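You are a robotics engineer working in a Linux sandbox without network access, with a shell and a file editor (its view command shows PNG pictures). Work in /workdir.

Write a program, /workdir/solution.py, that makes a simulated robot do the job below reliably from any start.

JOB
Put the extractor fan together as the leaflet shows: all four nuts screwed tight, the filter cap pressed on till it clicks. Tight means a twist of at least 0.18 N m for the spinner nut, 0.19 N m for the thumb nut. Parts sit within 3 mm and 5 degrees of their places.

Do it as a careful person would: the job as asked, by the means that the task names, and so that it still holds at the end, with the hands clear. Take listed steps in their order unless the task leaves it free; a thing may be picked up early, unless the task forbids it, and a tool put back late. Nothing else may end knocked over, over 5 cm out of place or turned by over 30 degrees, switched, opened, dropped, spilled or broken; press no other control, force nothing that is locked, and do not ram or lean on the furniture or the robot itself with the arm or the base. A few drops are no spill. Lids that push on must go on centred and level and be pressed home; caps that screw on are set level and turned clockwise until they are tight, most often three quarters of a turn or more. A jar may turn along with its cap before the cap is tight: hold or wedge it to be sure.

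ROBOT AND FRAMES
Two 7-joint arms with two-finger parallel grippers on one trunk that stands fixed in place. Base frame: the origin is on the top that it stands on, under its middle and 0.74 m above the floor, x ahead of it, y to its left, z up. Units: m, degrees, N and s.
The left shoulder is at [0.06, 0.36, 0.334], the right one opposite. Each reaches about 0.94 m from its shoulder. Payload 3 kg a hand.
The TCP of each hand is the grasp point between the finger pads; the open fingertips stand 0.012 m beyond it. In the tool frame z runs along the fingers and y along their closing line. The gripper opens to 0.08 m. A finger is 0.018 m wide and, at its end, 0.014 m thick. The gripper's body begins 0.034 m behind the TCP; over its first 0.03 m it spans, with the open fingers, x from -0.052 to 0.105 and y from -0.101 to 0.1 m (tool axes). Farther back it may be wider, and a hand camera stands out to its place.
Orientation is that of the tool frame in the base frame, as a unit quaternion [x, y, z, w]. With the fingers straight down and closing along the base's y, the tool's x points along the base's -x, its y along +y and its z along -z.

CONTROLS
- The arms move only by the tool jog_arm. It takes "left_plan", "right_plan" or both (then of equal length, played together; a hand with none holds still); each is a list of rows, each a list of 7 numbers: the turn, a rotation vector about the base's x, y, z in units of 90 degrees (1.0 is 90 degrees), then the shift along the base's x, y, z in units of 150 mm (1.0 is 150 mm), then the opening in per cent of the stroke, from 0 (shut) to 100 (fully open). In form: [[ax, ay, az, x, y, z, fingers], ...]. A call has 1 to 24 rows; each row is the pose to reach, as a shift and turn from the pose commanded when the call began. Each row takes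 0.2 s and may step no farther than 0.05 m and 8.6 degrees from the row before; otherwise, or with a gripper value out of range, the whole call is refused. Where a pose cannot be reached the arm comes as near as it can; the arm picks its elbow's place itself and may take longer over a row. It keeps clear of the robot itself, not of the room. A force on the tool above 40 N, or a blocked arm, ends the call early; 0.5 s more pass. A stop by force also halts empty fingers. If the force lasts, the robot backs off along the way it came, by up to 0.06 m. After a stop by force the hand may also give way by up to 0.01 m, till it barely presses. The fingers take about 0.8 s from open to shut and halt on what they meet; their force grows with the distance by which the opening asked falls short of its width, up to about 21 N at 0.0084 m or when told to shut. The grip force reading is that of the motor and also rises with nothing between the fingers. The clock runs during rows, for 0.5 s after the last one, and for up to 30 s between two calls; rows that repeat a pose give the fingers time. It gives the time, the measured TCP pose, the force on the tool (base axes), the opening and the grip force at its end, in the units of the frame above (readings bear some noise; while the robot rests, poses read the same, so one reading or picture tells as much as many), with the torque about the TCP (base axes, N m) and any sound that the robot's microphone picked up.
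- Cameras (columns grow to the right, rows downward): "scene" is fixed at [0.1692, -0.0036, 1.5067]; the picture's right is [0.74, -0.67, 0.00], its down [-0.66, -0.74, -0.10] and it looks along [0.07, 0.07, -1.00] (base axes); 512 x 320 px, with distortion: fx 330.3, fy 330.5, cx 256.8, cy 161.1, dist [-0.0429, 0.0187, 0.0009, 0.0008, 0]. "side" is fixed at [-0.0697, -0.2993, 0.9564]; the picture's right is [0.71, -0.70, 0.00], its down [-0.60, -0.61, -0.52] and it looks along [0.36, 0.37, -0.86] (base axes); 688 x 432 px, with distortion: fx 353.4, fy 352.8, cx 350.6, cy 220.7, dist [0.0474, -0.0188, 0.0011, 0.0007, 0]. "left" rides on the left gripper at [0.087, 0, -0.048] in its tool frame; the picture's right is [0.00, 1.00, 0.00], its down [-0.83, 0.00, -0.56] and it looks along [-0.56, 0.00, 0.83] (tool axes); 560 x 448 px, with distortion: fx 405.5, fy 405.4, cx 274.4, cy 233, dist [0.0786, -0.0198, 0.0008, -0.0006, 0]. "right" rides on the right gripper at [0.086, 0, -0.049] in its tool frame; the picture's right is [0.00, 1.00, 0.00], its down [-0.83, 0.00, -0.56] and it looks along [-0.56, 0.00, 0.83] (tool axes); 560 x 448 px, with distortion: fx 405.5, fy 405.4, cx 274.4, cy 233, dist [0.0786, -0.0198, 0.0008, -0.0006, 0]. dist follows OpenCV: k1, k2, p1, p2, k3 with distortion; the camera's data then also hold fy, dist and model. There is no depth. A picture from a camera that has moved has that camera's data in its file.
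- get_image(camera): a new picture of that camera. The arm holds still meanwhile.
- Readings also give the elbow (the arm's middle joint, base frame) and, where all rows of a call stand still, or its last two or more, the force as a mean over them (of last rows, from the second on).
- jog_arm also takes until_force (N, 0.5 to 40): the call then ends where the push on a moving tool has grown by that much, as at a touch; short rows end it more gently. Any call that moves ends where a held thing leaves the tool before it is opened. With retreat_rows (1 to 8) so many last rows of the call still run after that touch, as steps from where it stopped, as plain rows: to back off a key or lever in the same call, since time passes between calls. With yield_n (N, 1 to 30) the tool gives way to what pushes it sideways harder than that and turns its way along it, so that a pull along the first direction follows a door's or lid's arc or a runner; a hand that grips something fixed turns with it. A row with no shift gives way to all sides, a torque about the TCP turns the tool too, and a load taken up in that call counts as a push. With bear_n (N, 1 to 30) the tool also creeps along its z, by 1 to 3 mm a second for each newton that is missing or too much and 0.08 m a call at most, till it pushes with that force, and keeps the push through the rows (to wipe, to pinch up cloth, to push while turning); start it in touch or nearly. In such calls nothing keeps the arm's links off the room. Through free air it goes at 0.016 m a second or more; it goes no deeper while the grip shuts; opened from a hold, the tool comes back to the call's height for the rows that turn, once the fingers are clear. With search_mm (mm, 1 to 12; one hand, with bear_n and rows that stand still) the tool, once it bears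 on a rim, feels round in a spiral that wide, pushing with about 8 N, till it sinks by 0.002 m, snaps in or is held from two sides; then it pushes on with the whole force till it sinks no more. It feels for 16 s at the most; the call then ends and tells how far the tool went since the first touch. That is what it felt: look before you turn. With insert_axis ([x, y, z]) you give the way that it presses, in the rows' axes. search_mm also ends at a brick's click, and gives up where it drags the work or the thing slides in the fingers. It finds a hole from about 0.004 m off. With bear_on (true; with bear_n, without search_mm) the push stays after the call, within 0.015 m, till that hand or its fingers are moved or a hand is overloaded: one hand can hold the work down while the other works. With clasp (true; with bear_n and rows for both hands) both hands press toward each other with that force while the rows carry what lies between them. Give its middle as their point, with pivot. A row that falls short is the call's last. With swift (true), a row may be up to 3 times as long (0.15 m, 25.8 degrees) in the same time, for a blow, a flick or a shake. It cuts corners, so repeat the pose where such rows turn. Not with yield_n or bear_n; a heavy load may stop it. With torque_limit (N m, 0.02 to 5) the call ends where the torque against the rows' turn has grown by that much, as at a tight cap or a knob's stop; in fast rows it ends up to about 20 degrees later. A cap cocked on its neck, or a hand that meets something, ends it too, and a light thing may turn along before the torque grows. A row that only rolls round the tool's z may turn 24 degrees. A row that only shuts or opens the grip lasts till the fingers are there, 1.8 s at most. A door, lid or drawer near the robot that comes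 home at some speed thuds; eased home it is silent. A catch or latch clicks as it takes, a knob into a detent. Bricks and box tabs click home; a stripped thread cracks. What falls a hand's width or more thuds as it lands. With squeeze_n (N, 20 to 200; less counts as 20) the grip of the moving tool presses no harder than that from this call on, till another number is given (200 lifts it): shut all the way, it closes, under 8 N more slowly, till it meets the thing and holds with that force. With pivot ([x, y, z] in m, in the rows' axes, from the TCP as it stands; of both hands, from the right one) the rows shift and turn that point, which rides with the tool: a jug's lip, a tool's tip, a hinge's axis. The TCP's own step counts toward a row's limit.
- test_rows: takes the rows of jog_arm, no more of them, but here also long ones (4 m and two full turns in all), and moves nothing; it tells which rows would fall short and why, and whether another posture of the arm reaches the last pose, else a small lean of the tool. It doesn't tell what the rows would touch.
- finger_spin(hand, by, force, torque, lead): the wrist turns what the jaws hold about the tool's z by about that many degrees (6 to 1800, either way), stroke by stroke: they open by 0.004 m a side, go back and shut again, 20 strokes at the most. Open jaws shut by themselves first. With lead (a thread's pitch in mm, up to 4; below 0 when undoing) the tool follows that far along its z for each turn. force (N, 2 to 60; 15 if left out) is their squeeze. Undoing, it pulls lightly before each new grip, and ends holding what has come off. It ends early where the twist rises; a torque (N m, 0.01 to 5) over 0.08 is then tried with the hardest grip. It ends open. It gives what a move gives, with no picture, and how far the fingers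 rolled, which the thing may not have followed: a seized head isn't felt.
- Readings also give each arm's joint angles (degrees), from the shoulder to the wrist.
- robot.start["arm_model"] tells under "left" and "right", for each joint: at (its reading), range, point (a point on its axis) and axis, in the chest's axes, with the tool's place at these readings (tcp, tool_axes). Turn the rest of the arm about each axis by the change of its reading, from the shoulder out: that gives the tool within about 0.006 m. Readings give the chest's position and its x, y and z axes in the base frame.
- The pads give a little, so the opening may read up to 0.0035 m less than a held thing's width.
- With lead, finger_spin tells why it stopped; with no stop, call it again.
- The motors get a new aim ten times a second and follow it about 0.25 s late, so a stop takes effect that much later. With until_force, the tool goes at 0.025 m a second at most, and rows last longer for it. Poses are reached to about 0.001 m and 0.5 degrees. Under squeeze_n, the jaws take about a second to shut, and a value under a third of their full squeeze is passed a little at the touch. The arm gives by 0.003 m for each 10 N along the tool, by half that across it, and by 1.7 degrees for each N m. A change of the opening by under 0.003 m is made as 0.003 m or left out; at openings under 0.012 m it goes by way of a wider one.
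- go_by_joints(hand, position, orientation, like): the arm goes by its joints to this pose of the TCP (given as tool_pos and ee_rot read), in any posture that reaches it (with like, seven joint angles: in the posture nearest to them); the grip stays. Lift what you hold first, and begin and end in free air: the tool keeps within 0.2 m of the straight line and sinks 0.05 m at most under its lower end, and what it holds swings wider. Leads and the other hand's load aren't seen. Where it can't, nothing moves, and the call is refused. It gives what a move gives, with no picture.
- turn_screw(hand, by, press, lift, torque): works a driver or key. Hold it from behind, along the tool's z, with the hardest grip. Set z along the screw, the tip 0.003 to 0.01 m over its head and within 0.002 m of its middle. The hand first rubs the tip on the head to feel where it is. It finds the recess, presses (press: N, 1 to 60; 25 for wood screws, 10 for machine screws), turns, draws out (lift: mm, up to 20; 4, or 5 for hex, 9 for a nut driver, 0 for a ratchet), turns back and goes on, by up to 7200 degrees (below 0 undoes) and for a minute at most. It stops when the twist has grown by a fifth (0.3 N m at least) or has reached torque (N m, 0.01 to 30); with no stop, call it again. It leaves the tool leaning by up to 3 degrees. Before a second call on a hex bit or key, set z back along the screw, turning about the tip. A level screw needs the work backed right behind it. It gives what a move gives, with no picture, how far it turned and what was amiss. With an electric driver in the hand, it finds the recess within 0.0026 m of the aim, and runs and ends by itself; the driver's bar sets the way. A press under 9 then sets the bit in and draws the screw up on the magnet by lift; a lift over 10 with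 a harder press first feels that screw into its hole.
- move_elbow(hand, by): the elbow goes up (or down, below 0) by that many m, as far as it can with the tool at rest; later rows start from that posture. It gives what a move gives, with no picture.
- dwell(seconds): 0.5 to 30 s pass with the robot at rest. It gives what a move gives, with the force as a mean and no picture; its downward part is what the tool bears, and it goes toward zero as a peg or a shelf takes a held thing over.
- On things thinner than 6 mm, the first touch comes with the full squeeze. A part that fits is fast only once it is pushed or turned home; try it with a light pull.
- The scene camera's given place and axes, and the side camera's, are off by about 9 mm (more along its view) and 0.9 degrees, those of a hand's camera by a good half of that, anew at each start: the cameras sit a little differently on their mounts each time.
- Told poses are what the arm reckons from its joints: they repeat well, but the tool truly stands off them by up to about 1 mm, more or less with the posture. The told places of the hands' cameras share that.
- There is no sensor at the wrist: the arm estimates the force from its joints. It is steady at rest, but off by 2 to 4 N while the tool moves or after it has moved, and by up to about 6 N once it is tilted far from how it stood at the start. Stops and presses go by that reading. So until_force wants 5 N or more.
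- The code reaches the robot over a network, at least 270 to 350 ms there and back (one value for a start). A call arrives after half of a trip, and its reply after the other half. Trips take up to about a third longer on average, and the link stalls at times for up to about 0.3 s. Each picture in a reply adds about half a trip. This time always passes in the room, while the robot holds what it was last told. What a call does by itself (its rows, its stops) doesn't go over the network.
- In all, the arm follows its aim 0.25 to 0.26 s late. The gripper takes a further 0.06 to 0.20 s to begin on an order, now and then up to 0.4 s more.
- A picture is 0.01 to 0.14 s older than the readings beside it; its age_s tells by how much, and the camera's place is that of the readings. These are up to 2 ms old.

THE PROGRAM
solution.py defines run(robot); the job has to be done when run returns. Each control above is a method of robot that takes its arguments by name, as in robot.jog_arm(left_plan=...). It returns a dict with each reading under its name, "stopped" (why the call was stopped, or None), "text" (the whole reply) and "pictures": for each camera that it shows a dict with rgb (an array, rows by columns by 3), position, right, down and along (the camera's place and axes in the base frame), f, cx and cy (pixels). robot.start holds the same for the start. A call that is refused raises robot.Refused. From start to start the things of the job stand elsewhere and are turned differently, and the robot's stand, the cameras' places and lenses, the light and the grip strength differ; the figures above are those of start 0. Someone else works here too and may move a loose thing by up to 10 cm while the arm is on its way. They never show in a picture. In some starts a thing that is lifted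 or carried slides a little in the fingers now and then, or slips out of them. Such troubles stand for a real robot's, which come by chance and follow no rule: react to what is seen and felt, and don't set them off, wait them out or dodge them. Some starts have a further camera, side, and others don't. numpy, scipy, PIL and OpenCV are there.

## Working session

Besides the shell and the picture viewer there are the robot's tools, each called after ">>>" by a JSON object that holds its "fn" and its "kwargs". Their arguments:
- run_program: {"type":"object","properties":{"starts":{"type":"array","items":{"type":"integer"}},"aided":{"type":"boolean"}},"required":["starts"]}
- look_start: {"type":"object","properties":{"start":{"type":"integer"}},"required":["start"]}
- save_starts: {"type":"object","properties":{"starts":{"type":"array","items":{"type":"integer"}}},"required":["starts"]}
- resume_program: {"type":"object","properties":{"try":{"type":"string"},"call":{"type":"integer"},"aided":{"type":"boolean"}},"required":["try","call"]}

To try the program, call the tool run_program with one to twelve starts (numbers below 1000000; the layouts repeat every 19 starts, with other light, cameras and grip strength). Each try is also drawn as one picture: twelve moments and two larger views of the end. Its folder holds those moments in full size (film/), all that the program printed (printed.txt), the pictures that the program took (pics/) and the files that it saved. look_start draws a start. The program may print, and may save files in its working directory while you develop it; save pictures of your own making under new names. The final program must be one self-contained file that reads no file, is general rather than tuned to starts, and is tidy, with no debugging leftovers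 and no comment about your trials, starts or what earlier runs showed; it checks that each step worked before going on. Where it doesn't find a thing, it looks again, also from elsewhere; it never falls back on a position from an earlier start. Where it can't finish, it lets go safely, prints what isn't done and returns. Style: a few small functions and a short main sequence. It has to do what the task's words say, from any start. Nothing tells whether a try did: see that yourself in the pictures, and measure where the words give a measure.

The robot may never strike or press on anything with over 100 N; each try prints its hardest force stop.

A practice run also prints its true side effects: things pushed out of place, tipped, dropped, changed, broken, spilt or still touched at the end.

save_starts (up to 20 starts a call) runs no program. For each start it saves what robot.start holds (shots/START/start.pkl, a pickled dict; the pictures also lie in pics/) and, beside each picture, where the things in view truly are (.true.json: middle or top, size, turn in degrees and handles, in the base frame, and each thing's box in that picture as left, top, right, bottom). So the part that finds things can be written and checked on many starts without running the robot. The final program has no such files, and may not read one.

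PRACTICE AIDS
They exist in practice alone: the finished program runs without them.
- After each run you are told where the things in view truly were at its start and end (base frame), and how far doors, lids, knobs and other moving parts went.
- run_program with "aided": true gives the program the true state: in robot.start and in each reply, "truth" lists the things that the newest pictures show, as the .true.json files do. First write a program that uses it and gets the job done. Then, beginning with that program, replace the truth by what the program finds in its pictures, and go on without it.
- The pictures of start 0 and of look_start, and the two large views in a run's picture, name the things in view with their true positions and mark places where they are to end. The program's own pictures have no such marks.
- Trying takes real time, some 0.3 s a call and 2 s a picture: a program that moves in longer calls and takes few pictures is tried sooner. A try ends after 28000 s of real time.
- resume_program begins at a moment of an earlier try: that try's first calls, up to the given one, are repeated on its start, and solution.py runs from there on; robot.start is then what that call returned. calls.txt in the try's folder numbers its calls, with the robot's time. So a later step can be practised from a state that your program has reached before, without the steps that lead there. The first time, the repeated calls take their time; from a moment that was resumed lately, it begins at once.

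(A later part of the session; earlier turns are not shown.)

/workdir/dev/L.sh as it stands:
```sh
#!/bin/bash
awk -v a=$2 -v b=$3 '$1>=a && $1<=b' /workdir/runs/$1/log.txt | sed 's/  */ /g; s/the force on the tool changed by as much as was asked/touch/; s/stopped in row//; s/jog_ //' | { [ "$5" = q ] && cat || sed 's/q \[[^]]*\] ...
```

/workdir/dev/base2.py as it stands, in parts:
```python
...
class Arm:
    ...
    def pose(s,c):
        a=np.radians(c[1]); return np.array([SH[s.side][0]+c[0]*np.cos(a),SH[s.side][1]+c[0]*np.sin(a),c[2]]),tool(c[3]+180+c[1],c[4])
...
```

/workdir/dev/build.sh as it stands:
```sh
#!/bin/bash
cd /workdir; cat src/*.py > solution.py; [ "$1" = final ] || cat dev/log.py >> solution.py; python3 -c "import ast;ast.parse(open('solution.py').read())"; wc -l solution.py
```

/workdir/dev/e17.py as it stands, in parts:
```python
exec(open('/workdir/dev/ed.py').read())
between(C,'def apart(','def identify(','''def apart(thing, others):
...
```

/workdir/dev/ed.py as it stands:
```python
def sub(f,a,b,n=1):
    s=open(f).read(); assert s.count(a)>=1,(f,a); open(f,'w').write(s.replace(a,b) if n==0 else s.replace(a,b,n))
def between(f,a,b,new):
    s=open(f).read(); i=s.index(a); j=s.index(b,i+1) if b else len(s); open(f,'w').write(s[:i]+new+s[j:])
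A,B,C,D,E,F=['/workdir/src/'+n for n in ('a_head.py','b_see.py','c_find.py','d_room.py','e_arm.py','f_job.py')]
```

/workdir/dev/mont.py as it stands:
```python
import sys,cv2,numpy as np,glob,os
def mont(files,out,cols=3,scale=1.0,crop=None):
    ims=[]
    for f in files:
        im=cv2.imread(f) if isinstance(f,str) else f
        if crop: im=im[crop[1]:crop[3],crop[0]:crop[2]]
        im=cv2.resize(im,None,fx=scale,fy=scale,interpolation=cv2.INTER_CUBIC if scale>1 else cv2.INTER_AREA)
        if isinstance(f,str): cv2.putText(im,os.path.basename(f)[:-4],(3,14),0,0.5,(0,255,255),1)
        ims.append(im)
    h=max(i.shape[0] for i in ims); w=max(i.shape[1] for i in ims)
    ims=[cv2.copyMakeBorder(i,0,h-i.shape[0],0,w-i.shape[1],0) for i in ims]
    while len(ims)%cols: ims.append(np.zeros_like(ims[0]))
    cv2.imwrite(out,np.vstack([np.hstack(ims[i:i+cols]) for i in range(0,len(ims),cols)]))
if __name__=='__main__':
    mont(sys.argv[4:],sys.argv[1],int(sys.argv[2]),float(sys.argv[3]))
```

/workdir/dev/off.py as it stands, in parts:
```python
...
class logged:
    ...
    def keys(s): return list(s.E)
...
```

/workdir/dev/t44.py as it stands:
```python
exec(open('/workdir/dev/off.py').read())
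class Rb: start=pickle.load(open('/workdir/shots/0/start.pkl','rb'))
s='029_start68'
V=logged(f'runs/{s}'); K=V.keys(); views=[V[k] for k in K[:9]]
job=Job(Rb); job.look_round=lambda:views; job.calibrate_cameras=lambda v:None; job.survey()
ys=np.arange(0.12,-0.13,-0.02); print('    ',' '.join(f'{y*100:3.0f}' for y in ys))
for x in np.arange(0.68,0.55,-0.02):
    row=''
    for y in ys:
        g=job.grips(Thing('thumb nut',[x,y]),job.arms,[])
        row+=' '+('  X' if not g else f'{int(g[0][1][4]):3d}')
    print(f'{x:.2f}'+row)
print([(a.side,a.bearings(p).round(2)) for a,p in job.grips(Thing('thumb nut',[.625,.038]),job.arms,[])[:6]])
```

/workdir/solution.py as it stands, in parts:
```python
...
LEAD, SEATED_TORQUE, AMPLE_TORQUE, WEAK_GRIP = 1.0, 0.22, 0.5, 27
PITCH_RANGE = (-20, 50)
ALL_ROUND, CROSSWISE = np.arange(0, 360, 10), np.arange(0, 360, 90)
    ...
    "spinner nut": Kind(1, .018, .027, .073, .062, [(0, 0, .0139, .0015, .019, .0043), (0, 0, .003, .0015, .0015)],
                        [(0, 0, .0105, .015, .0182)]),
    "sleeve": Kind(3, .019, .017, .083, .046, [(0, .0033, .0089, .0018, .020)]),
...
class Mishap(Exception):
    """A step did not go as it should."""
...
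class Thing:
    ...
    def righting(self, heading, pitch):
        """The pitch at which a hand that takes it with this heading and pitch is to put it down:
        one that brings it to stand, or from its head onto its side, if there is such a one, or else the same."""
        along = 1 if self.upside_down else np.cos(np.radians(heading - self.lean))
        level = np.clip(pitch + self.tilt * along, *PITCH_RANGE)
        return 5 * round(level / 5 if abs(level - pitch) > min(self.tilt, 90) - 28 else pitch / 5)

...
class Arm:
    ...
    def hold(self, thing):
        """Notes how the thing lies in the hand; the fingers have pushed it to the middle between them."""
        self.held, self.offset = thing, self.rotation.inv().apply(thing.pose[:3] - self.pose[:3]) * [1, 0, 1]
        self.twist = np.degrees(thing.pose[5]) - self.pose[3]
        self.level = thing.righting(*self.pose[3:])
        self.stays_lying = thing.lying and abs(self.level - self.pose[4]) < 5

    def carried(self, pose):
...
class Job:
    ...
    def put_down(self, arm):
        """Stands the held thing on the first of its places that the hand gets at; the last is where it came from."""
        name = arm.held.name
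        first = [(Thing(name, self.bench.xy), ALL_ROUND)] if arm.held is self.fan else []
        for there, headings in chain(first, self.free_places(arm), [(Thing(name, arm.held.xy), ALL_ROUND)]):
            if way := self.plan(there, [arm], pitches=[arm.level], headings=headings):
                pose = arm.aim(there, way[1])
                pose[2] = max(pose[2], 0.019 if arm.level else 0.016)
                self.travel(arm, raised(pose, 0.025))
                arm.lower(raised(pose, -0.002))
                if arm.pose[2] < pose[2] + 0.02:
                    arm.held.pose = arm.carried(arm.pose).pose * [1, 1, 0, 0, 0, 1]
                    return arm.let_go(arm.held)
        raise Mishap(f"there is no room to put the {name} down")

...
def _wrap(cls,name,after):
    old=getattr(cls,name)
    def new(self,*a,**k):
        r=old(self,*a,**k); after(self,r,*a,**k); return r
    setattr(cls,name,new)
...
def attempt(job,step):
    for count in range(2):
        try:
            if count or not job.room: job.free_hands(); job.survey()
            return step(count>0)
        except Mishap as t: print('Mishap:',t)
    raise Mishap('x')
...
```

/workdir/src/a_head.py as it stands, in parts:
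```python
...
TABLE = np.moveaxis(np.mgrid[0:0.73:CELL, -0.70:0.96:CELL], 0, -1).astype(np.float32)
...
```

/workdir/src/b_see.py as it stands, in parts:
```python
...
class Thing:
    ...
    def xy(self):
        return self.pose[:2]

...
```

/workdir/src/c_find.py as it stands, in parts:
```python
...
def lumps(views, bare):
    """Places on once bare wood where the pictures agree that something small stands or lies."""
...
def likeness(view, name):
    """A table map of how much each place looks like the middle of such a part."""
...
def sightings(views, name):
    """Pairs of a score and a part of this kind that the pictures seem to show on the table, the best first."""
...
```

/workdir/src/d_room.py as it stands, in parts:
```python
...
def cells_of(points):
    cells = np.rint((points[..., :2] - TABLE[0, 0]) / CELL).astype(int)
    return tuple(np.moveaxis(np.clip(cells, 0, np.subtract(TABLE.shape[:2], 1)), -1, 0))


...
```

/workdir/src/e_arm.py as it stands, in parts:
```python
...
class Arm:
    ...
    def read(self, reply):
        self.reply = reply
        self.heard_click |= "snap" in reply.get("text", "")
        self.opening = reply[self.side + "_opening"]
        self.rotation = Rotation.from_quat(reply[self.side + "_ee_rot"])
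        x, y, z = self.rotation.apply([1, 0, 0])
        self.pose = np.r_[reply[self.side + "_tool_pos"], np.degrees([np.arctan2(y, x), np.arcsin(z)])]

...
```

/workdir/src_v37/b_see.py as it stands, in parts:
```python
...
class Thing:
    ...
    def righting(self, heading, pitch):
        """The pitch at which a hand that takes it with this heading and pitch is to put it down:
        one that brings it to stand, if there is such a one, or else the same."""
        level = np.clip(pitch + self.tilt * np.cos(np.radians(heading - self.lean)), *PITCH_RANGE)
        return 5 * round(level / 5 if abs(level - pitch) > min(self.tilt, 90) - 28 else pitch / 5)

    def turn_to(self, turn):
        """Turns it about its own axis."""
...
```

```bash
cd /workdir; grep -E "SURVEY|PLAN|MISH" runs/041_start75/log.txt | cut -c1-420; cat > dev/t55.py <<'E'
exec(open('/workdir/dev/off.py').read())
L=logged('/workdir/runs/041_start75'); V=[L[k] for k in L.keys()[:18]]
c=cells_of(np.array([.157,-.095]))
print([round(float(likeness(v,'spinner nut')[c[0]-3:c[0]+4,c[1]-3:c[1]+4].max()),2) for v in V])
print([(round(s,2),t.xy.round(3)) for s,t in sightings(V,'spinner nut')])
print(lumps(V,np.ones(TABLE.shape[:2]))[:12])
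E
python3 dev/t55.py
```

```text
  36  396.3 SURVEY [('housing', [0.316, 0.0]), ('grille', [0.214, 0.621]), ('filter', [0.28, -0.206]), ('impeller', [0.414, -0.278]), ('cap', [0.452, 0.444]), ('sleeve', [0.559, 0.522]), ('sleeve', [0.429, 0.623]), ('sleeve', [0.222, 0.145]), ('thumb nut', [0.351, 0.176]), ('thumb nut', [0.132, 0.134]), ('thumb nut', [0.375, -0.149])] wall 0.792 [array([ 0.0016,  0.0014, -0.0046,  0.0014, -0.0036, -0.0015]), array([-
  36  396.3 MISHAP no spinner nut is in sight and in reach
  74  512.1 SURVEY [('housing', [0.316, 0.0]), ('grille', [0.214, 0.621]), ('filter', [0.28, -0.206]), ('impeller', [0.414, -0.278]), ('cap', [0.451, 0.444]), ('sleeve', [0.429, 0.623]), ('sleeve', [0.559, 0.522]), ('sleeve', [0.222, 0.145]), ('thumb nut', [0.351, 0.176]), ('thumb nut', [0.132, 0.135]), ('thumb nut', [0.375, -0.149])] wall 0.792 [array([ 0.0016,  0.0014, -0.0046,  0.0014, -0.0036, -0.0015]), array([-
  74  512.1 MISHAP no spinner nut is in sight and in reach
  74  512.1 MISHAP x
[0.0, 0.0, 0.44, 0.0, -0.0, 0.13, -0.0, 0.0, 0.18, 0.0, 0.0, 0.17, 0.0, -0.0, 0.07, 0.0, 0.0, -0.0]
[(np.float64(0.3), array([0.134, 0.132])), (np.float64(0.15), array([ 0.472, -0.286])), (np.float64(0.13), array([ 0.359, -0.295])), (np.float64(0.12), array([ 0.443, -0.328])), (np.float64(0.12), array([ 0.457, -0.24 ])), (np.float64(0.12), array([ 0.225, -0.011])), (np.float64(0.11), array([ 0.393, -0.333])), (np.float64(0.11), array([ 0.366, -0.246])), (np.float64(0.1), array([ 0.415, -0.22 ])), (np.float64(0.1), array([ 0.354, -0.081]))]
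[array([ 0.376, -0.148], dtype=float32), array([0.35 , 0.178], dtype=float32), array([ 0.156, -0.096], dtype=float32), array([0.132, 0.134], dtype=float32), array([ 0.352, -0.466], dtype=float32), array([0.56 , 0.522], dtype=float32), array([ 0.372, -0.64 ], dtype=float32), array([0.43 , 0.624], dtype=float32), array([0.222, 0.146], dtype=float32), array([0.298, 0.652], dtype=float32), array([0.206, 0.532], dtype=float32), array([0.148, 0.672], dtype=float32)]
```

```bash
cd /workdir; cat >> solution.py <<'E'
_wrap(Job,'__init__',lambda s,r,robot:setattr(s,'bare',(TABLE[...,1]>-0.3)&(TABLE[...,0]<np.where(TABLE[...,1]>0.35,0.6,0.5))))
E
python3 -c "import ast;ast.parse(open('solution.py').read())"
```

```text
(no output)
```

>>> {"fn": "resume_program", "kwargs": {"try": "027_start75", "call": 133, "aided": true}}

```text
start 75: the program ran to its end; ended at 650 s after 141 calls; force stops 0; side effects: none; picture: runs/042_start75/film.png
truly, at the start (base frame, m): fan housing middle [0.261, 0.331, 0.042], turned 20.0 degrees; impeller middle [0.224, 0.0, 0.013], turned 173.0 degrees; rubber sleeve middle [0.222, 0.147, 0.01], turned 53.0 degrees; rubber sleeve middle [0.558, 0.523, 0.01], turned 61.0 degrees; rubber sleeve middle [0.428, 0.624, 0.01], turned 169.0 degrees; fan grille middle [0.206, 0.627, 0.015], turned 52.0 degrees; grease filter middle [0.281, -0.206, 0.009], turned 110.0 degrees; spinner nut middle [0.428, -0.174, 0.01], turned -120.0 degrees; thumb nut middle [0.273, 0.118, 0.008], turned -9.0 degrees; thumb nut middle [0.132, 0.135, 0.008], turned -171.0 degrees; thumb nut middle [0.338, -0.01, 0.008], turned 63.0 degrees; filter cap middle [0.451, 0.445, 0.009], turned -86.0 degrees; leaflet middle [0.624, -0.445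, 0.133], turned -90.0 degrees; pot brush middle [0.335, -0.355, 0.041], turned -180.0 degrees
truly, at the end (base frame, m): fan housing middle [0.316, 0.001, 0.042], turned -58.0 degrees; impeller middle [0.414, -0.277, 0.013], turned 143.0 degrees; rubber sleeve middle [0.222, 0.147, 0.01], turned 53.0 degrees; rubber sleeve middle [0.558, 0.523, 0.01], turned 61.0 degrees; rubber sleeve middle [0.428, 0.624, 0.01], turned 169.0 degrees; fan grille middle [0.206, 0.627, 0.015], turned 52.0 degrees; grease filter middle [0.281, -0.206, 0.009], turned 110.0 degrees; spinner nut middle [0.319, 0.308, 0.01], turned -76.0 degrees; thumb nut middle [0.35, 0.177, 0.008], turned 1.0 degrees; thumb nut middle [0.132, 0.135, 0.008], turned -171.0 degrees; thumb nut middle [0.376, -0.148, 0.008], turned 63.0 degrees; filter cap middle [0.451, 0.445, 0.009], turned -86.0 degrees; leaflet middle [0.624, -0.445, 0.133], turned -90.0 degrees
The fan is put together.
```

```bash
cd /workdir; bash dev/L.sh 042_start75 18 141 170 | grep -vE "^ *[0-9]+ [0-9.]+ \. [lr] " | uniq -c -f2 | sed 's/^ *//' | head -70
```

```text
1  18 342.5 SURVEY [('housing', [0.316, 0.0]), ('grille', [0.214, 0.621]), ('impeller', [0.414, -0.278]), ('filter', [0.28, -0.206]), ('cap', [0.452, 0.444]), ('sleeve', [0
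2  19 342.5 PLAN spinner nut ('left', array([ 0.466, -78.111, 0.018, -41.889, 0. ]))
1  23 379.0 LOC spinner nut [ 0.1571 -0.0982 0.0192 -1.5621 2.7056 0.0073] sup 0.57 n 121 err [ 0.1 -3.2] dz -19.2 tilt 180
1  26 388.1 PLAN spinner nut ('right', array([ 0.276, 69.902, 0.017, -19.902, 15. ]))
1  29 395.7 LOC spinner nut [ 0.1577 -0.0946 0.0192 -1.5621 2.7056 0.0184] sup 0.47 n 112 err [0.7 0.4] dz -19.2 tilt 180
1  31 398.5 LOC spinner nut [ 0.1577 -0.0945 0.0192 -0.8086 -3.0177 0.0415] sup 0.54 n 153 err [0.7 0.5] dz -19.2 tilt 180
1  33 404.5 r {'until_force': 8} [ 0.1551 -0.0981 0.0167] w 0.0448 F [0.7, -0.8, 0.7]  
1  34 405.9 FF 21.0
5  35 407.6 PLAN spinner nut None
1  36 407.6 PLAN spinner nut ('right', array([ 0.46 , 23.33 , 0.021, 90. , 15. ]))
1  38 420.5 r {'until_force': 8} [ 0.4839 -0.1812 0.0167] w 0.0274 F [0.6, -0.7, 1.5]  
1  41 423.2 PLAN spinner nut ('right', array([ 0.46 , 23.42 , 0.018, 76.58 , 0. ]))
1  43 425.9 LOC spinner nut [ 0.4809 -0.1767 0.0192 0. 3.1241 1.145 ] sup 0.60 n 122 err [-1.1 0.3] dz -19.2 tilt 180
1  45 432.4 PLAN spinner nut ('left', array([ 0.678, -51.893, 0.017, 1.893, -20. ]))
1  48 442.3 LOC spinner nut [ 0.4844 -0.1802 0.0192 -2.7056 1.5621 1.1408] sup 0.54 n 137 err [ 2.4 -3.2] dz -19.2 tilt 180
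1  50 445.2 LOC spinner nut [ 0.4856 -0.182 0.0192 -2.7056 1.5621 1.1909] sup 0.33 n 197 err [ 3.6 -5. ] dz -19.2 tilt 180
1  52 451.3 l {'until_force': 8} [ 0.483 -0.179 0.0173] w 0.0448 F [-1.5, 0.1, -1.1]  
1  53 452.8 FF 20.8
1  55 454.2 PLAN spinner nut ('left', array([ 0.309, -16.557, 0.021, -53.443, 50. ]))
1  58 467.5 l {'until_force': 8} [0.3555 0.2749 0.0175] w 0.0274 F [-3.7, 2.5, -3.0]  
1  64 479.4 PLAN spinner nut ('right', array([ 0.698, 64.864, 0.018, 45.136, 0. ]))
1  67 489.3 LOC spinner nut [0.3485 0.2967 0.0192 2.2091 2.2091 0.8465] sup 0.37 n 113 err [-1.5 0.7] dz -19.2 tilt 180
1  70 498.4 test: left hand would fall short: row 7, 8 (row 7: joint 2, 7 at its end (1 is at the shoulder); short by 0.006 m and 30.0 degrees; another posture of the arm r
1  71 498.4 PLAN spinner nut ('left', array([ 0.299, -11.839, 0.017, -138.161, -20. ]))
1  74 506.3 LOC spinner nut [0.3486 0.2935 0.0192 2.2091 2.2091 0.837 ] sup 0.44 n 137 err [-1.4 -2.5] dz -19.2 tilt 180
1  76 509.1 LOC spinner nut [ 0.347 0.2921 0.0192 -3.0177 -0.8086 0.8663] sup 0.49 n 197 err [-3. -3.9] dz -19.2 tilt 180
1  78 515.4 l {'until_force': 8} [0.3502 0.2934 0.0174] w 0.0452 F [-2.7, 2.1, -1.5]  
1  79 516.8 FF 20.6
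1  81 518.3 PLAN spinner nut ('left', array([ 0.297, -12.821, 0.021, -47.179, 50. ]))
1  83 527.5 l {'until_force': 8} [0.3486 0.2965 0.0161] w 0.027 F [-3.1, 2.7, -2.3]  
1  89 539.7 PLAN spinner nut ('right', array([ 0.716, 66.092, 0.018, 43.908, 0. ]))
1  92 549.8 LOC spinner nut [ 0.3369 0.3171 0.0192 -0.8086 -3.0177 2.4338] sup 0.46 n 113 err [-1.1 1.1] dz -19.2 tilt 180
1  95 558.8 test: left hand would fall short: row 7, 8 (row 7: joint 2, 7 at its end (1 is at the shoulder); short by 0.004 m and 19.0 degrees; another posture of the arm r
1  96 558.8 test: left hand would fall short: row 7, 8 (row 7: joint 2, 7 at its end (1 is at the shoulder); short by 0.006 m and 27.0 degrees; another posture of the arm r
1  97 558.8 test: left hand would fall short: row 7, 8 (row 7: the arm would meet the robot's body; short by 0.003 m and 17.0 degrees; another posture of the arm reaches th
1  98 558.8 PLAN spinner nut ('left', array([ 0.283, -8.218, 0.017, -131.782, -20. ]))
1  101 567.1 LOC spinner nut [ 0.3369 0.3136 0.0192 -0.8086 -3.0177 2.4394] sup 0.45 n 137 err [-1.1 -2.4] dz -19.2 tilt 180
1  103 570.0 LOC spinner nut [ 0.3356 0.3114 0.0192 -0. 3.1241 2.4571] sup 0.46 n 196 err [-2.4 -4.6] dz -19.2 tilt 180
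1  105 576.1 l {'until_force': 8} [0.3387 0.3139 0.0168] w 0.0448 F [-2.2, 1.2, -0.7]  
1  106 577.5 FF 21.0
1  108 579.1 PLAN spinner nut ('left', array([ 0.277, -11.229, 0.021, -48.771, 50. ]))
1  110 588.1 l {'until_force': 8} [0.3303 0.3087 0.017 ] w 0.027 F [-2.8, 1.2, -1.4]  
1  116 600.7 PLAN spinner nut ('right', array([ 0.719, 67.782, 0.018, 42.218, 0. ]))
1  119 611.0 LOC spinner nut [0.3167 0.3311 3.858 ] sup 0.34 n 146 err [-2.3 4.1] dz 0.0 tilt 180
1  120 611.0 PLAN spinner nut ('right', array([ 0.737, 69.625, 0.018, 50.375, 0. ]))
1  122 615.1 LOC spinner nut [0.3167 0.3297 3.858 ] sup 0.34 n 160 err [-2.3 2.7] dz -0.0 tilt 180
1  124 618.1 LOC spinner nut [0.3168 0.3322 3.858 ] sup 0.26 n 208 err [-2.2 5.2] dz 0.0 tilt 180
1  126 624.4 r {'until_force': 8} [0.3172 0.3319 0.0178] w 0.0452 F [-0.5, 0.1, 1.0]  
1  127 626.4 FF 20.7
1  129 627.9 HELD spinner nut err [-2.2 4.7] dz 0.3 tilt 179
1  129 627.9 FLIPPED
1  130 627.9 PLAN spinner nut ('right', array([ 0.719, 69.146, 0.018, 50.854, 0. ]))
1  132 634.8 r {'until_force': 8} [0.3165 0.312 0.0177] w 0.0266 F [1.0, -0.6, 3.5]  
1  138 649.3 END real 324 cpu 49
1 
```

```bash
cd /workdir; cp -r src src_v42; python3 - <<'E'
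exec(open('/workdir/dev/ed.py').read())
sub(A,"[(0, 0, .0105, .015, .0182)]","[(0, 0, .0105, .015, .0182), (0, 0, .004, .018, .020)]")
sub(B,'''        along = 1 if self.upside_down else np.cos(np.radians(heading - self.lean))
        level = np.clip(pitch + self.tilt * along, *PITCH_RANGE)
''','''        level = np.clip(pitch + self.tilt * np.cos(np.radians(heading - self.lean)), *PITCH_RANGE)
        if self.upside_down:
            return FLIP_PITCH if pitch < 0 else pitch
''')
sub(B,'''        level = np.clip(pitch + self.tilt * np.cos(np.radians(heading - self.lean)), *PITCH_RANGE)
        if self.upside_down:
            return FLIP_PITCH if pitch < 0 else pitch
''','''        if self.upside_down:
            return FLIP_PITCH if pitch < 0 else pitch
        level = np.clip(pitch + self.tilt * np.cos(np.radians(heading - self.lean)), *PITCH_RANGE)
''')
sub(A,"PITCH_RANGE = (-20, 50)","PITCH_RANGE, FLIP_PITCH = (-20, 50), 60")
E
bash dev/build.sh; python3 dev/mkres.py 027_start75 133; cat dev/flip.hook >> solution.py; cat >> solution.py <<'E'
_TARGET=('spinner nut',[0.157,-0.095])
_wrap(Job,'__init__',lambda s,r,robot:setattr(s,'bare',(TABLE[...,1]>-0.3)&(TABLE[...,0]<np.where(TABLE[...,1]>0.35,0.6,0.5))))
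E
sed -i 's/    for count in range(2):/    for count in range(1):/' solution.py; python3 -c "import ast;ast.parse(open('solution.py').read())"
```

```text
1239 solution.py
```

>>> {"fn": "resume_program", "kwargs": {"try": "027_start75", "call": 133, "aided": true}}

```text
start 75: the program ran to its end; ended at 520 s after 87 calls; force stops 0; side effects: vent spinner is still touched; picture: runs/043_start75/film.png
truly, at the start (base frame, m): fan housing middle [0.261, 0.331, 0.042], turned 20.0 degrees; impeller middle [0.224, 0.0, 0.013], turned 173.0 degrees; rubber sleeve middle [0.222, 0.147, 0.01], turned 53.0 degrees; rubber sleeve middle [0.558, 0.523, 0.01], turned 61.0 degrees; rubber sleeve middle [0.428, 0.624, 0.01], turned 169.0 degrees; fan grille middle [0.206, 0.627, 0.015], turned 52.0 degrees; grease filter middle [0.281, -0.206, 0.009], turned 110.0 degrees; spinner nut middle [0.428, -0.174, 0.01], turned -120.0 degrees; thumb nut middle [0.273, 0.118, 0.008], turned -9.0 degrees; thumb nut middle [0.132, 0.135, 0.008], turned -171.0 degrees; thumb nut middle [0.338, -0.01, 0.008], turned 63.0 degrees; filter cap middle [0.451, 0.445, 0.009], turned -86.0 degrees; leaflet middle [0.624, -0.445, 0.133], turned -90.0 degrees; pot brush middle [0.335, -0.355, 0.041], turned -180.0 degrees
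truly, at the end (base frame, m): fan housing middle [0.316, 0.001, 0.042], turned -58.0 degrees; impeller middle [0.414, -0.277, 0.013], turned 143.0 degrees; rubber sleeve middle [0.222, 0.147, 0.01], turned 53.0 degrees; rubber sleeve middle [0.558, 0.523, 0.01], turned 61.0 degrees; rubber sleeve middle [0.428, 0.624, 0.01], turned 169.0 degrees; fan grille middle [0.206, 0.627, 0.015], turned 52.0 degrees; grease filter middle [0.281, -0.206, 0.009], turned 110.0 degrees; spinner nut middle [0.44, -0.182, 0.211], turned -139.0 degrees; thumb nut middle [0.35, 0.177, 0.008], turned 1.0 degrees; thumb nut middle [0.132, 0.135, 0.008], turned -171.0 degrees; thumb nut middle [0.376, -0.148, 0.008], turned 63.0 degrees; filter cap middle [0.451, 0.445, 0.009], turned -86.0 degrees; pot brush middle [0.335, -0.355, 0.041], turned -180.0 degrees; pump spring middle [0.25, -0.32, 0.013], turned -180.0 degrees; leaflet middle [0.624, -0.445, 0.133], turned -90.0 degrees; brush cup middle [0.23, -0.39, 0.024], turned -180.0 degrees
Mishap: there is no room to put the spinner nut down
Giving up. Not done: impeller, spinner nut, sleeve, sleeve, sleeve, grille, thumb nut, thumb nut, thumb nut, filter, cap
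```

```bash
cd /workdir; bash dev/L.sh 043_start75 44 90 260 q | uniq -c -f2 | sed 's/^ *//' | head -50
```

```text
1  44 426.2 r {'until_force': 8} [ 0.1547 -0.0977 0.0177] w 0.027 F [0.7, -0.1, 0.5] q [ 49 14 17 166 -1 15 17] [' 16 (right hand): touch']
1  45 427.5 . r [ 0.1547 -0.0976 0.0177] w 0.0452 F [0.7, 0.0, 0.2] q [ 49 14 17 166 -1 15 17] 
1  46 428.8 . r [ 0.1548 -0.0975 0.0875] w 0.0452 F [-0.5, -0.3, -0.1] q [ 45 -5 26 168 14 30 7] 
1  47 430.4 . r go_b [ 0.1544 -0.0977 0.0875] w 0.0452 F [0.5, 0.3, -0.6] q [ 60 -4 10 168 11 30 9] 
1  48 435.5 . r [ 0.4189 -0.3922 0.4803] w 0.0452 F [-0.3, -1.1, -1.7] q [ 31 -15 -31 109 -4 118 7] 
1  49 437.6 . r go_b [ 0.419 -0.3923 0.48 ] w 0.0452 F [-1.3, 0.5, -0.7] q [ -5 -12 0 109 0 118 0] 
1  50 437.6 PLAN spinner nut ('left', array([ 0.465, -77.934, 0.018, -52.066, 0. ]))
1  51 443.8 . l [0.3946 0.119 0.1171] w 0.0448 F [-2.3, 0.6, -0.5] q [ 0 9 36 145 -18 43 -14] 
1  52 447.0 . l [ 0.1577 -0.0942 0.1189] w 0.0448 F [-2.8, 0.7, -2.4] q [ 18 18 56 143 -30 30 -31] 
1  53 447.0 LOC spinner nut [ 0.1564 -0.0964 0.0201 -3.0177 -0.8086 0.0075] sup 0.60 n 121 err [-0.6 -2.4] dz -20.1 tilt 180
1  54 455.3 . l [0.4146 0.4076 0.4542] w 0.0448 F [-2.5, 2.7, -0.7] q [-38 -19 28 116 2 109 -14] 
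1  55 456.8 . l [0.3742 0.4874 0.4797] w 0.0448 F [-2.2, 1.0, -2.5] q [-48 -18 22 112 3 118 -6] 
1  56 456.8 PLAN spinner nut ('right', array([ 0.277, 70.219, 0.018, -20.219, 15. ]))
1  57 462.8 . r [ 0.2137 -0.1129 0.1183] w 0.0452 F [1.3, -0.3, -0.4] q [ 27 -9 31 164 14 43 4] 
1  58 464.7 . r [ 0.1541 -0.0994 0.1174] w 0.0452 F [1.5, -0.8, -1.2] q [ 36 -14 36 168 21 40 2] 
1  59 464.7 LOC spinner nut [ 0.1568 -0.0941 0.0201 -3.0177 -0.8086 0.0101] sup 0.50 n 112 err [-0.2 -0.1] dz -20.1 tilt 180
1  60 467.6 . r [ 0.1535 -0.0972 0.0579] w 0.0452 F [0.8, -1.4, 0.1] q [ 31 4 37 167 6 24 13] 
1  61 467.6 LOC spinner nut [ 0.1564 -0.094 0.0201 -3.0177 -0.8086 0.0244] sup 0.55 n 152 err [-0.6 0. ] dz -20.1 tilt 180
1  62 469.2 . r [ 0.1543 -0.0966 0.0381] w 0.0452 F [-0.4, -0.8, 0.3] q [ 33 10 32 166 -4 20 19] 
1  63 472.6 r {'until_force': 8} [ 0.1535 -0.0974 0.0177] w 0.0452 F [0.7, -0.2, 0.4] q [ 38 15 25 165 -12 16 24] 
1  64 474.1 . r [ 0.1536 -0.0974 0.0177] w 0.027 F [0.7, -0.2, 0.5] q [ 38 15 25 165 -12 16 24] 
1  64 474.1 FF 20.9
1  65 475.6 . r [ 0.1536 -0.097 0.0426] w 0.027 F [0.1, 0.1, -1.4] q [ 32 9 34 167 -2 20 18] 
6  65 475.6 PLAN spinner nut None
1  66 475.6 PLAN spinner nut ('right', array([ 0.445, 24.146, 0.021, 90. , 14.908]))
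1  67 484.8 . r [ 0.4683 -0.1817 0.0443] w 0.0266 F [-0.7, -0.9, -0.2] q [ 11 21 11 142 -50 25 -45] 
1  68 489.1 r {'until_force': 8} [ 0.4671 -0.1822 0.0178] w 0.0266 F [0.1, 1.3, 2.2] q [ 13 25 9 140 -54 24 -42] [' 16 (right hand): touch']
1  69 490.3 . r [ 0.4672 -0.1822 0.0177] w 0.0448 F [0.3, 1.2, 1.7] q [ 13 25 9 140 -54 24 -42] 
1  70 491.6 . r [ 0.4678 -0.1824 0.0883] w 0.0448 F [1.0, -0.4, 0.2] q [ 8 13 15 145 -41 28 -53] 
1  71 491.6 PLAN spinner nut ('right', array([ 0.444, 24.168, 0.018, 75.832, 0. ]))
1  72 494.3 . r [ 0.4647 -0.1779 0.1176] w 0.0448 F [-0.3, 0.8, -1.3] q [ -3 8 26 148 -8 26 -70] 
1  73 494.3 LOC spinner nut [ 0.4638 -0.1768 0.0201 0. -3.1241 1.1676] sup 0.59 n 121 err [-1.2 0.2] dz -20.1 tilt 180
1  74 494.3 PLAN spinner nut ('right', array([ 0.439, 24.52 , 0.018, -14.52 , -20. ]))
1  75 500.6 . r [ 0.4601 -0.178 0.1176] w 0.0448 F [-0.6, 0.6, 0.7] q [ 68 9 -45 159 -19 -5 33] 
1  76 500.6 LOC spinner nut [ 0.4657 -0.1769 0.0201 0. -3.1241 1.1623] sup 0.58 n 137 err [0.7 0.1] dz -20.1 tilt 180
1  77 502.6 . r [ 0.4612 -0.1773 0.058 ] w 0.0448 F [-0.9, 0.2, 2.0] q [ 55 23 -31 156 -18 -16 36] 
1  78 502.6 LOC spinner nut [ 0.4669 -0.177 0.0201 0. -3.1241 1.2075] sup 0.45 n 193 err [ 1.9 -0. ] dz -20.1 tilt 180
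1  79 505.8 . r [ 0.4633 -0.178 0.0367] w 0.0448 F [-0.4, -0.5, 1.1] q [ 51 27 -27 154 -19 -19 37] 
1  80 509.1 r {'until_force': 8} [ 0.4629 -0.1782 0.019 ] w 0.0448 F [0.0, 0.6, 1.8] q [ 53 32 -30 152 -26 -22 45] 
1  81 510.5 . r [ 0.4627 -0.1781 0.0189] w 0.0274 F [-0.4, 0.4, 1.8] q [ 54 32 -31 152 -25 -22 44] 
1  81 510.5 FF 21.3
1  82 511.9 . r [ 0.463 -0.1781 0.0424] w 0.0274 F [-0.4, 0.4, 1.5] q [ 53 27 -32 154 -26 -19 44] 
13  82 511.9 PLAN spinner nut None
1  82 511.9 MISHAP there is no room to put the spinner nut down
1  82 511.9 MISHAP x
1  83 514.7 . r [ 0.4623 -0.1778 0.0928] w 0.0274 F [0.0, -0.2, -0.5] q [ 60 15 -38 157 -25 -10 40] 
14  83 514.7 PLAN spinner nut None
1  83 514.7 MISHAP there is no room to put the spinner nut down
1  84 519.6 . r go_b [ 0.4405 -0.1826 0.2201] w 0.0274 F [0.4, 0.6, -1.0] q [ 25 -12 0 150 0 42 -47] 
1  84 519.6 END real 218 cpu 52
```

```bash
cd /workdir; cp src_v42/*.py src/; python3 - <<'E'
exec(open('/workdir/dev/ed.py').read())
sub(A,"[(0, 0, .0105, .015, .0182)]","[(0, 0, .0105, .015, .0182), (0, 0, .004, .018, .020)]")
sub(E,"        self.level = thing.righting(*self.pose[3:])\n        self.stays_lying = thing.lying and abs(self.level - self.pose[4]) < 5\n",
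"        self.taken_at, self.level = 5 * round(self.pose[4] / 5), thing.righting(*self.pose[3:])\n        self.stays_lying = thing.lying and self.level == self.taken_at\n")
sub(F,'''        raise Mishap(f"there is no room to put the {name} down")''','''        arm.level = arm.taken_at
        raise Mishap(f"there is no room to put the {name} down")''')
E
bash dev/build.sh final; awk 'length>120' solution.py; python3 -m pyflakes solution.py 2>&1 | head; diff -r src_v37 src; timeout 100 python3 dev/t44.py | tail -2; cp -r src src_v44
```

```text
1178 solution.py
python3.13: No module named pyflakes
diff -r src_v37/a_head.py src/a_head.py
21c21
< LEAD, SEATED_TORQUE, AMPLE_TORQUE = 1.0, 0.22, 0.5
---
> LEAD, SEATED_TORQUE, AMPLE_TORQUE, WEAK_GRIP = 1.0, 0.22, 0.5, 27
30c30
<                         [(0, 0, .0105, .015, .0182)]),
---
>                         [(0, 0, .0105, .015, .0182), (0, 0, .004, .018, .020)]),
36c36
<     "thumb nut": Kind(3, .016, .025, .083, .071, [(0, .003, .0127, .006, .016, .0005), (0, .003, .007, 0, .006)]),
---
>     "thumb nut": Kind(3, .016, .025, .083, .071, [(0, .003, .0127, .006, .016, .0005), (0, .003, .0076, 0, .006)]),
diff -r src_v37/b_see.py src/b_see.py
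64a65,68
>     def upside_down(self):
>         return self.tilt > 150
> 
>     @property
77,78c81,83
<         one that brings it to stand, if there is such a one, or else the same."""
<         level = np.clip(pitch + self.tilt * np.cos(np.radians(heading - self.lean)), *PITCH_RANGE)
---
>         one that brings it to stand, or from its head onto its side, if there is such a one, or else the same."""
>         along = 1 if self.upside_down else np.cos(np.radians(heading - self.lean))
>         level = np.clip(pitch + self.tilt * along, *PITCH_RANGE)
diff -r src_v37/c_find.py src/c_find.py
138a139,146
> def turn_in_hand(thing, view):
>     """The turn, in degrees, of a held part that may have slid down or round in the fingers."""
>     guesses = [Thing(thing.name, thing.pose + [0, 0, -sink, 0, 0, np.radians(turn)])
>                for sink, turn in product((0, 0.004), range(-8, 9, 2))]
>     best = max(guesses, key=lambda guess: refine(guess, [view], [.001, .001, .003, 0, 0, .02], reach=12))
>     return np.degrees(best.pose[5])
> 
> 
diff -r src_v37/e_arm.py src/e_arm.py
160c160
<         """Turns the nut clockwise with the hardest grip; tells whether the stroke ended early."""
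---
>         """Turns the nut clockwise with the hardest grip; gives whether the stroke ended early, and that grip."""
164c164
<         stopped = self.reply["stopped"]
---
>         outcome = self.reply["stopped"], self.reply[self.side + "_finger_force"]
166c166
<         return bool(stopped)
---
>         return outcome
170,171c170,172
<         slide round the nut before that get a quick stroke, in which they hold better."""
<         if not self.stroke(nut, by=60, step=3, torque_limit=AMPLE_TORQUE):
---
>         slide round the nut before that get quick strokes, in which they hold better."""
>         stopped, squeeze = self.stroke(nut, by=60, step=3, torque_limit=AMPLE_TORQUE)
>         for _ in range(4 if squeeze < WEAK_GRIP else 0 if stopped else 1):
181c182,186
<         return View(self.camera, self.robot.get_image(camera=self.side)["pictures"][self.side], self.opening)
---
>         """Takes a picture, and checks in it how a held part that fits only one way round is turned."""
>         view = View(self.camera, self.robot.get_image(camera=self.side)["pictures"][self.side], self.opening)
>         if self.held and self.held.keyed:
>             self.twist = turn_in_hand(self.carried(self.pose), view) - self.pose[3]
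>         return view
187,188c192,193
<         self.level = thing.righting(*self.pose[3:])
<         self.stays_lying = thing.lying and abs(self.level - self.pose[4]) < 5
---
>         self.taken_at, self.level = 5 * round(self.pose[4] / 5), thing.righting(*self.pose[3:])
>         self.stays_lying = thing.lying and self.level == self.taken_at
diff -r src_v37/f_job.py src/f_job.py
143c143
<         if thing.tipped:
---
>         if thing.tipped and not thing.upside_down:
181c181
<             arm.asked, axis = opening_for(thing), thing.axis
---
>             arm.asked, before = opening_for(thing), deepcopy(thing)
186c186,187
<                 if np.linalg.norm(pose - planned) > 0.008 or abs(thing.axis @ axis) < 0.99:
---
>                 turned = abs(thing.axis @ before.axis) < 0.99 or thing.upside_down != before.upside_down
>                 if turned or np.linalg.norm(pose - planned) > 0.008:
215a217
>         arm.level = arm.taken_at
290,291c292
<                 self.loose.remove(arm.held)
<                 return arm.let_go(seat)
---
>                 break
294c295,302
<         raise Mishap(f"the {seat.name} does not go on")
---
>         else:
>             raise Mishap(f"the {seat.name} does not go on")
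>         need(arm.pose[2] > pose[2] + rise - 0.0045, f"the {seat.name} sinks too far")
>         if seat.keyed:
>             arm.look()
>             need(abs(arm.aim(seat, pose)[3] - pose[3]) < 4, f"the {seat.name} lies beside its studs")
>         self.loose.remove(arm.held)
>         arm.let_go(seat)
0.56   X  45   0   0   0   0   0   0   0   0  35 -20   X
[('left', array([   0.65,  -29.68,    0.02, -120.32,   45.  ])), ('left', array([   0.65,  -29.68,    0.02, -110.32,   45.  ])), ('right', array([  0.69,  35.16,   0.02, 174.84,  45.  ])), ('left', array([   0.65,  -29.68,    0.02, -130.32,   45.  ])), ('right', array([  0.69,  35.16,   0.02, 164.84,  45.  ]))]
```

```bash
cd /workdir; python3 - <<'E'
import re,glob,numpy as np
from collections import defaultdict
D=defaultdict(list)
for f in glob.glob('runs/03[057]_*/log.txt'):
    plan=z=None; held=None
    for l in open(f):
        m=re.search(r"PLAN (.*?) \('\w+', array\(\[ *\S+ *, *\S+ *, *([\d.]+)",l)
        if m: plan=(m[1],float(m[2]))
        if 'HELD' in l: held=plan
        m=re.search(r"until_force': 8\} \[ *\S+ +\S+ +([\d.]+)",l)
        if m: z=float(m[1])
        if 'MISHAP' in l: held=None
        if 'INSPECT' in l and held: D[held[0]].append(round((z-held[1]-0.006*('nut' in held[0]))*1000,1)); held=None
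for k,v in D.items(): print(k,len(v),sorted(v)[:4],np.median(v),sorted(v)[-3:])
E
```

```text
impeller 35 [-0.9, -0.7, -0.5, -0.5] 0.1 [0.8, 0.8, 0.9]
spinner nut 35 [-1.4, -0.8, -0.8, -0.7] -0.2 [0.6, 0.7, 0.8]
sleeve 105 [-2.4, -2.2, -1.7, -1.5] -0.3 [1.4, 1.5, 1.9]
grille 35 [-1.2, -0.8, -0.7, -0.6] 0.0 [1.0, 1.8, 3.5]
thumb nut 103 [-7.0, -1.0, -0.8, -0.8] -0.1 [2.2, 2.5, 2.6]
filter 33 [-1.2, -1.0, -0.7, -0.7] -0.2 [1.2, 1.5, 3.3]
cap 33 [-1.4, -1.3, -0.6, -0.6] 0.6 [1.3, 1.5, 1.5]
```

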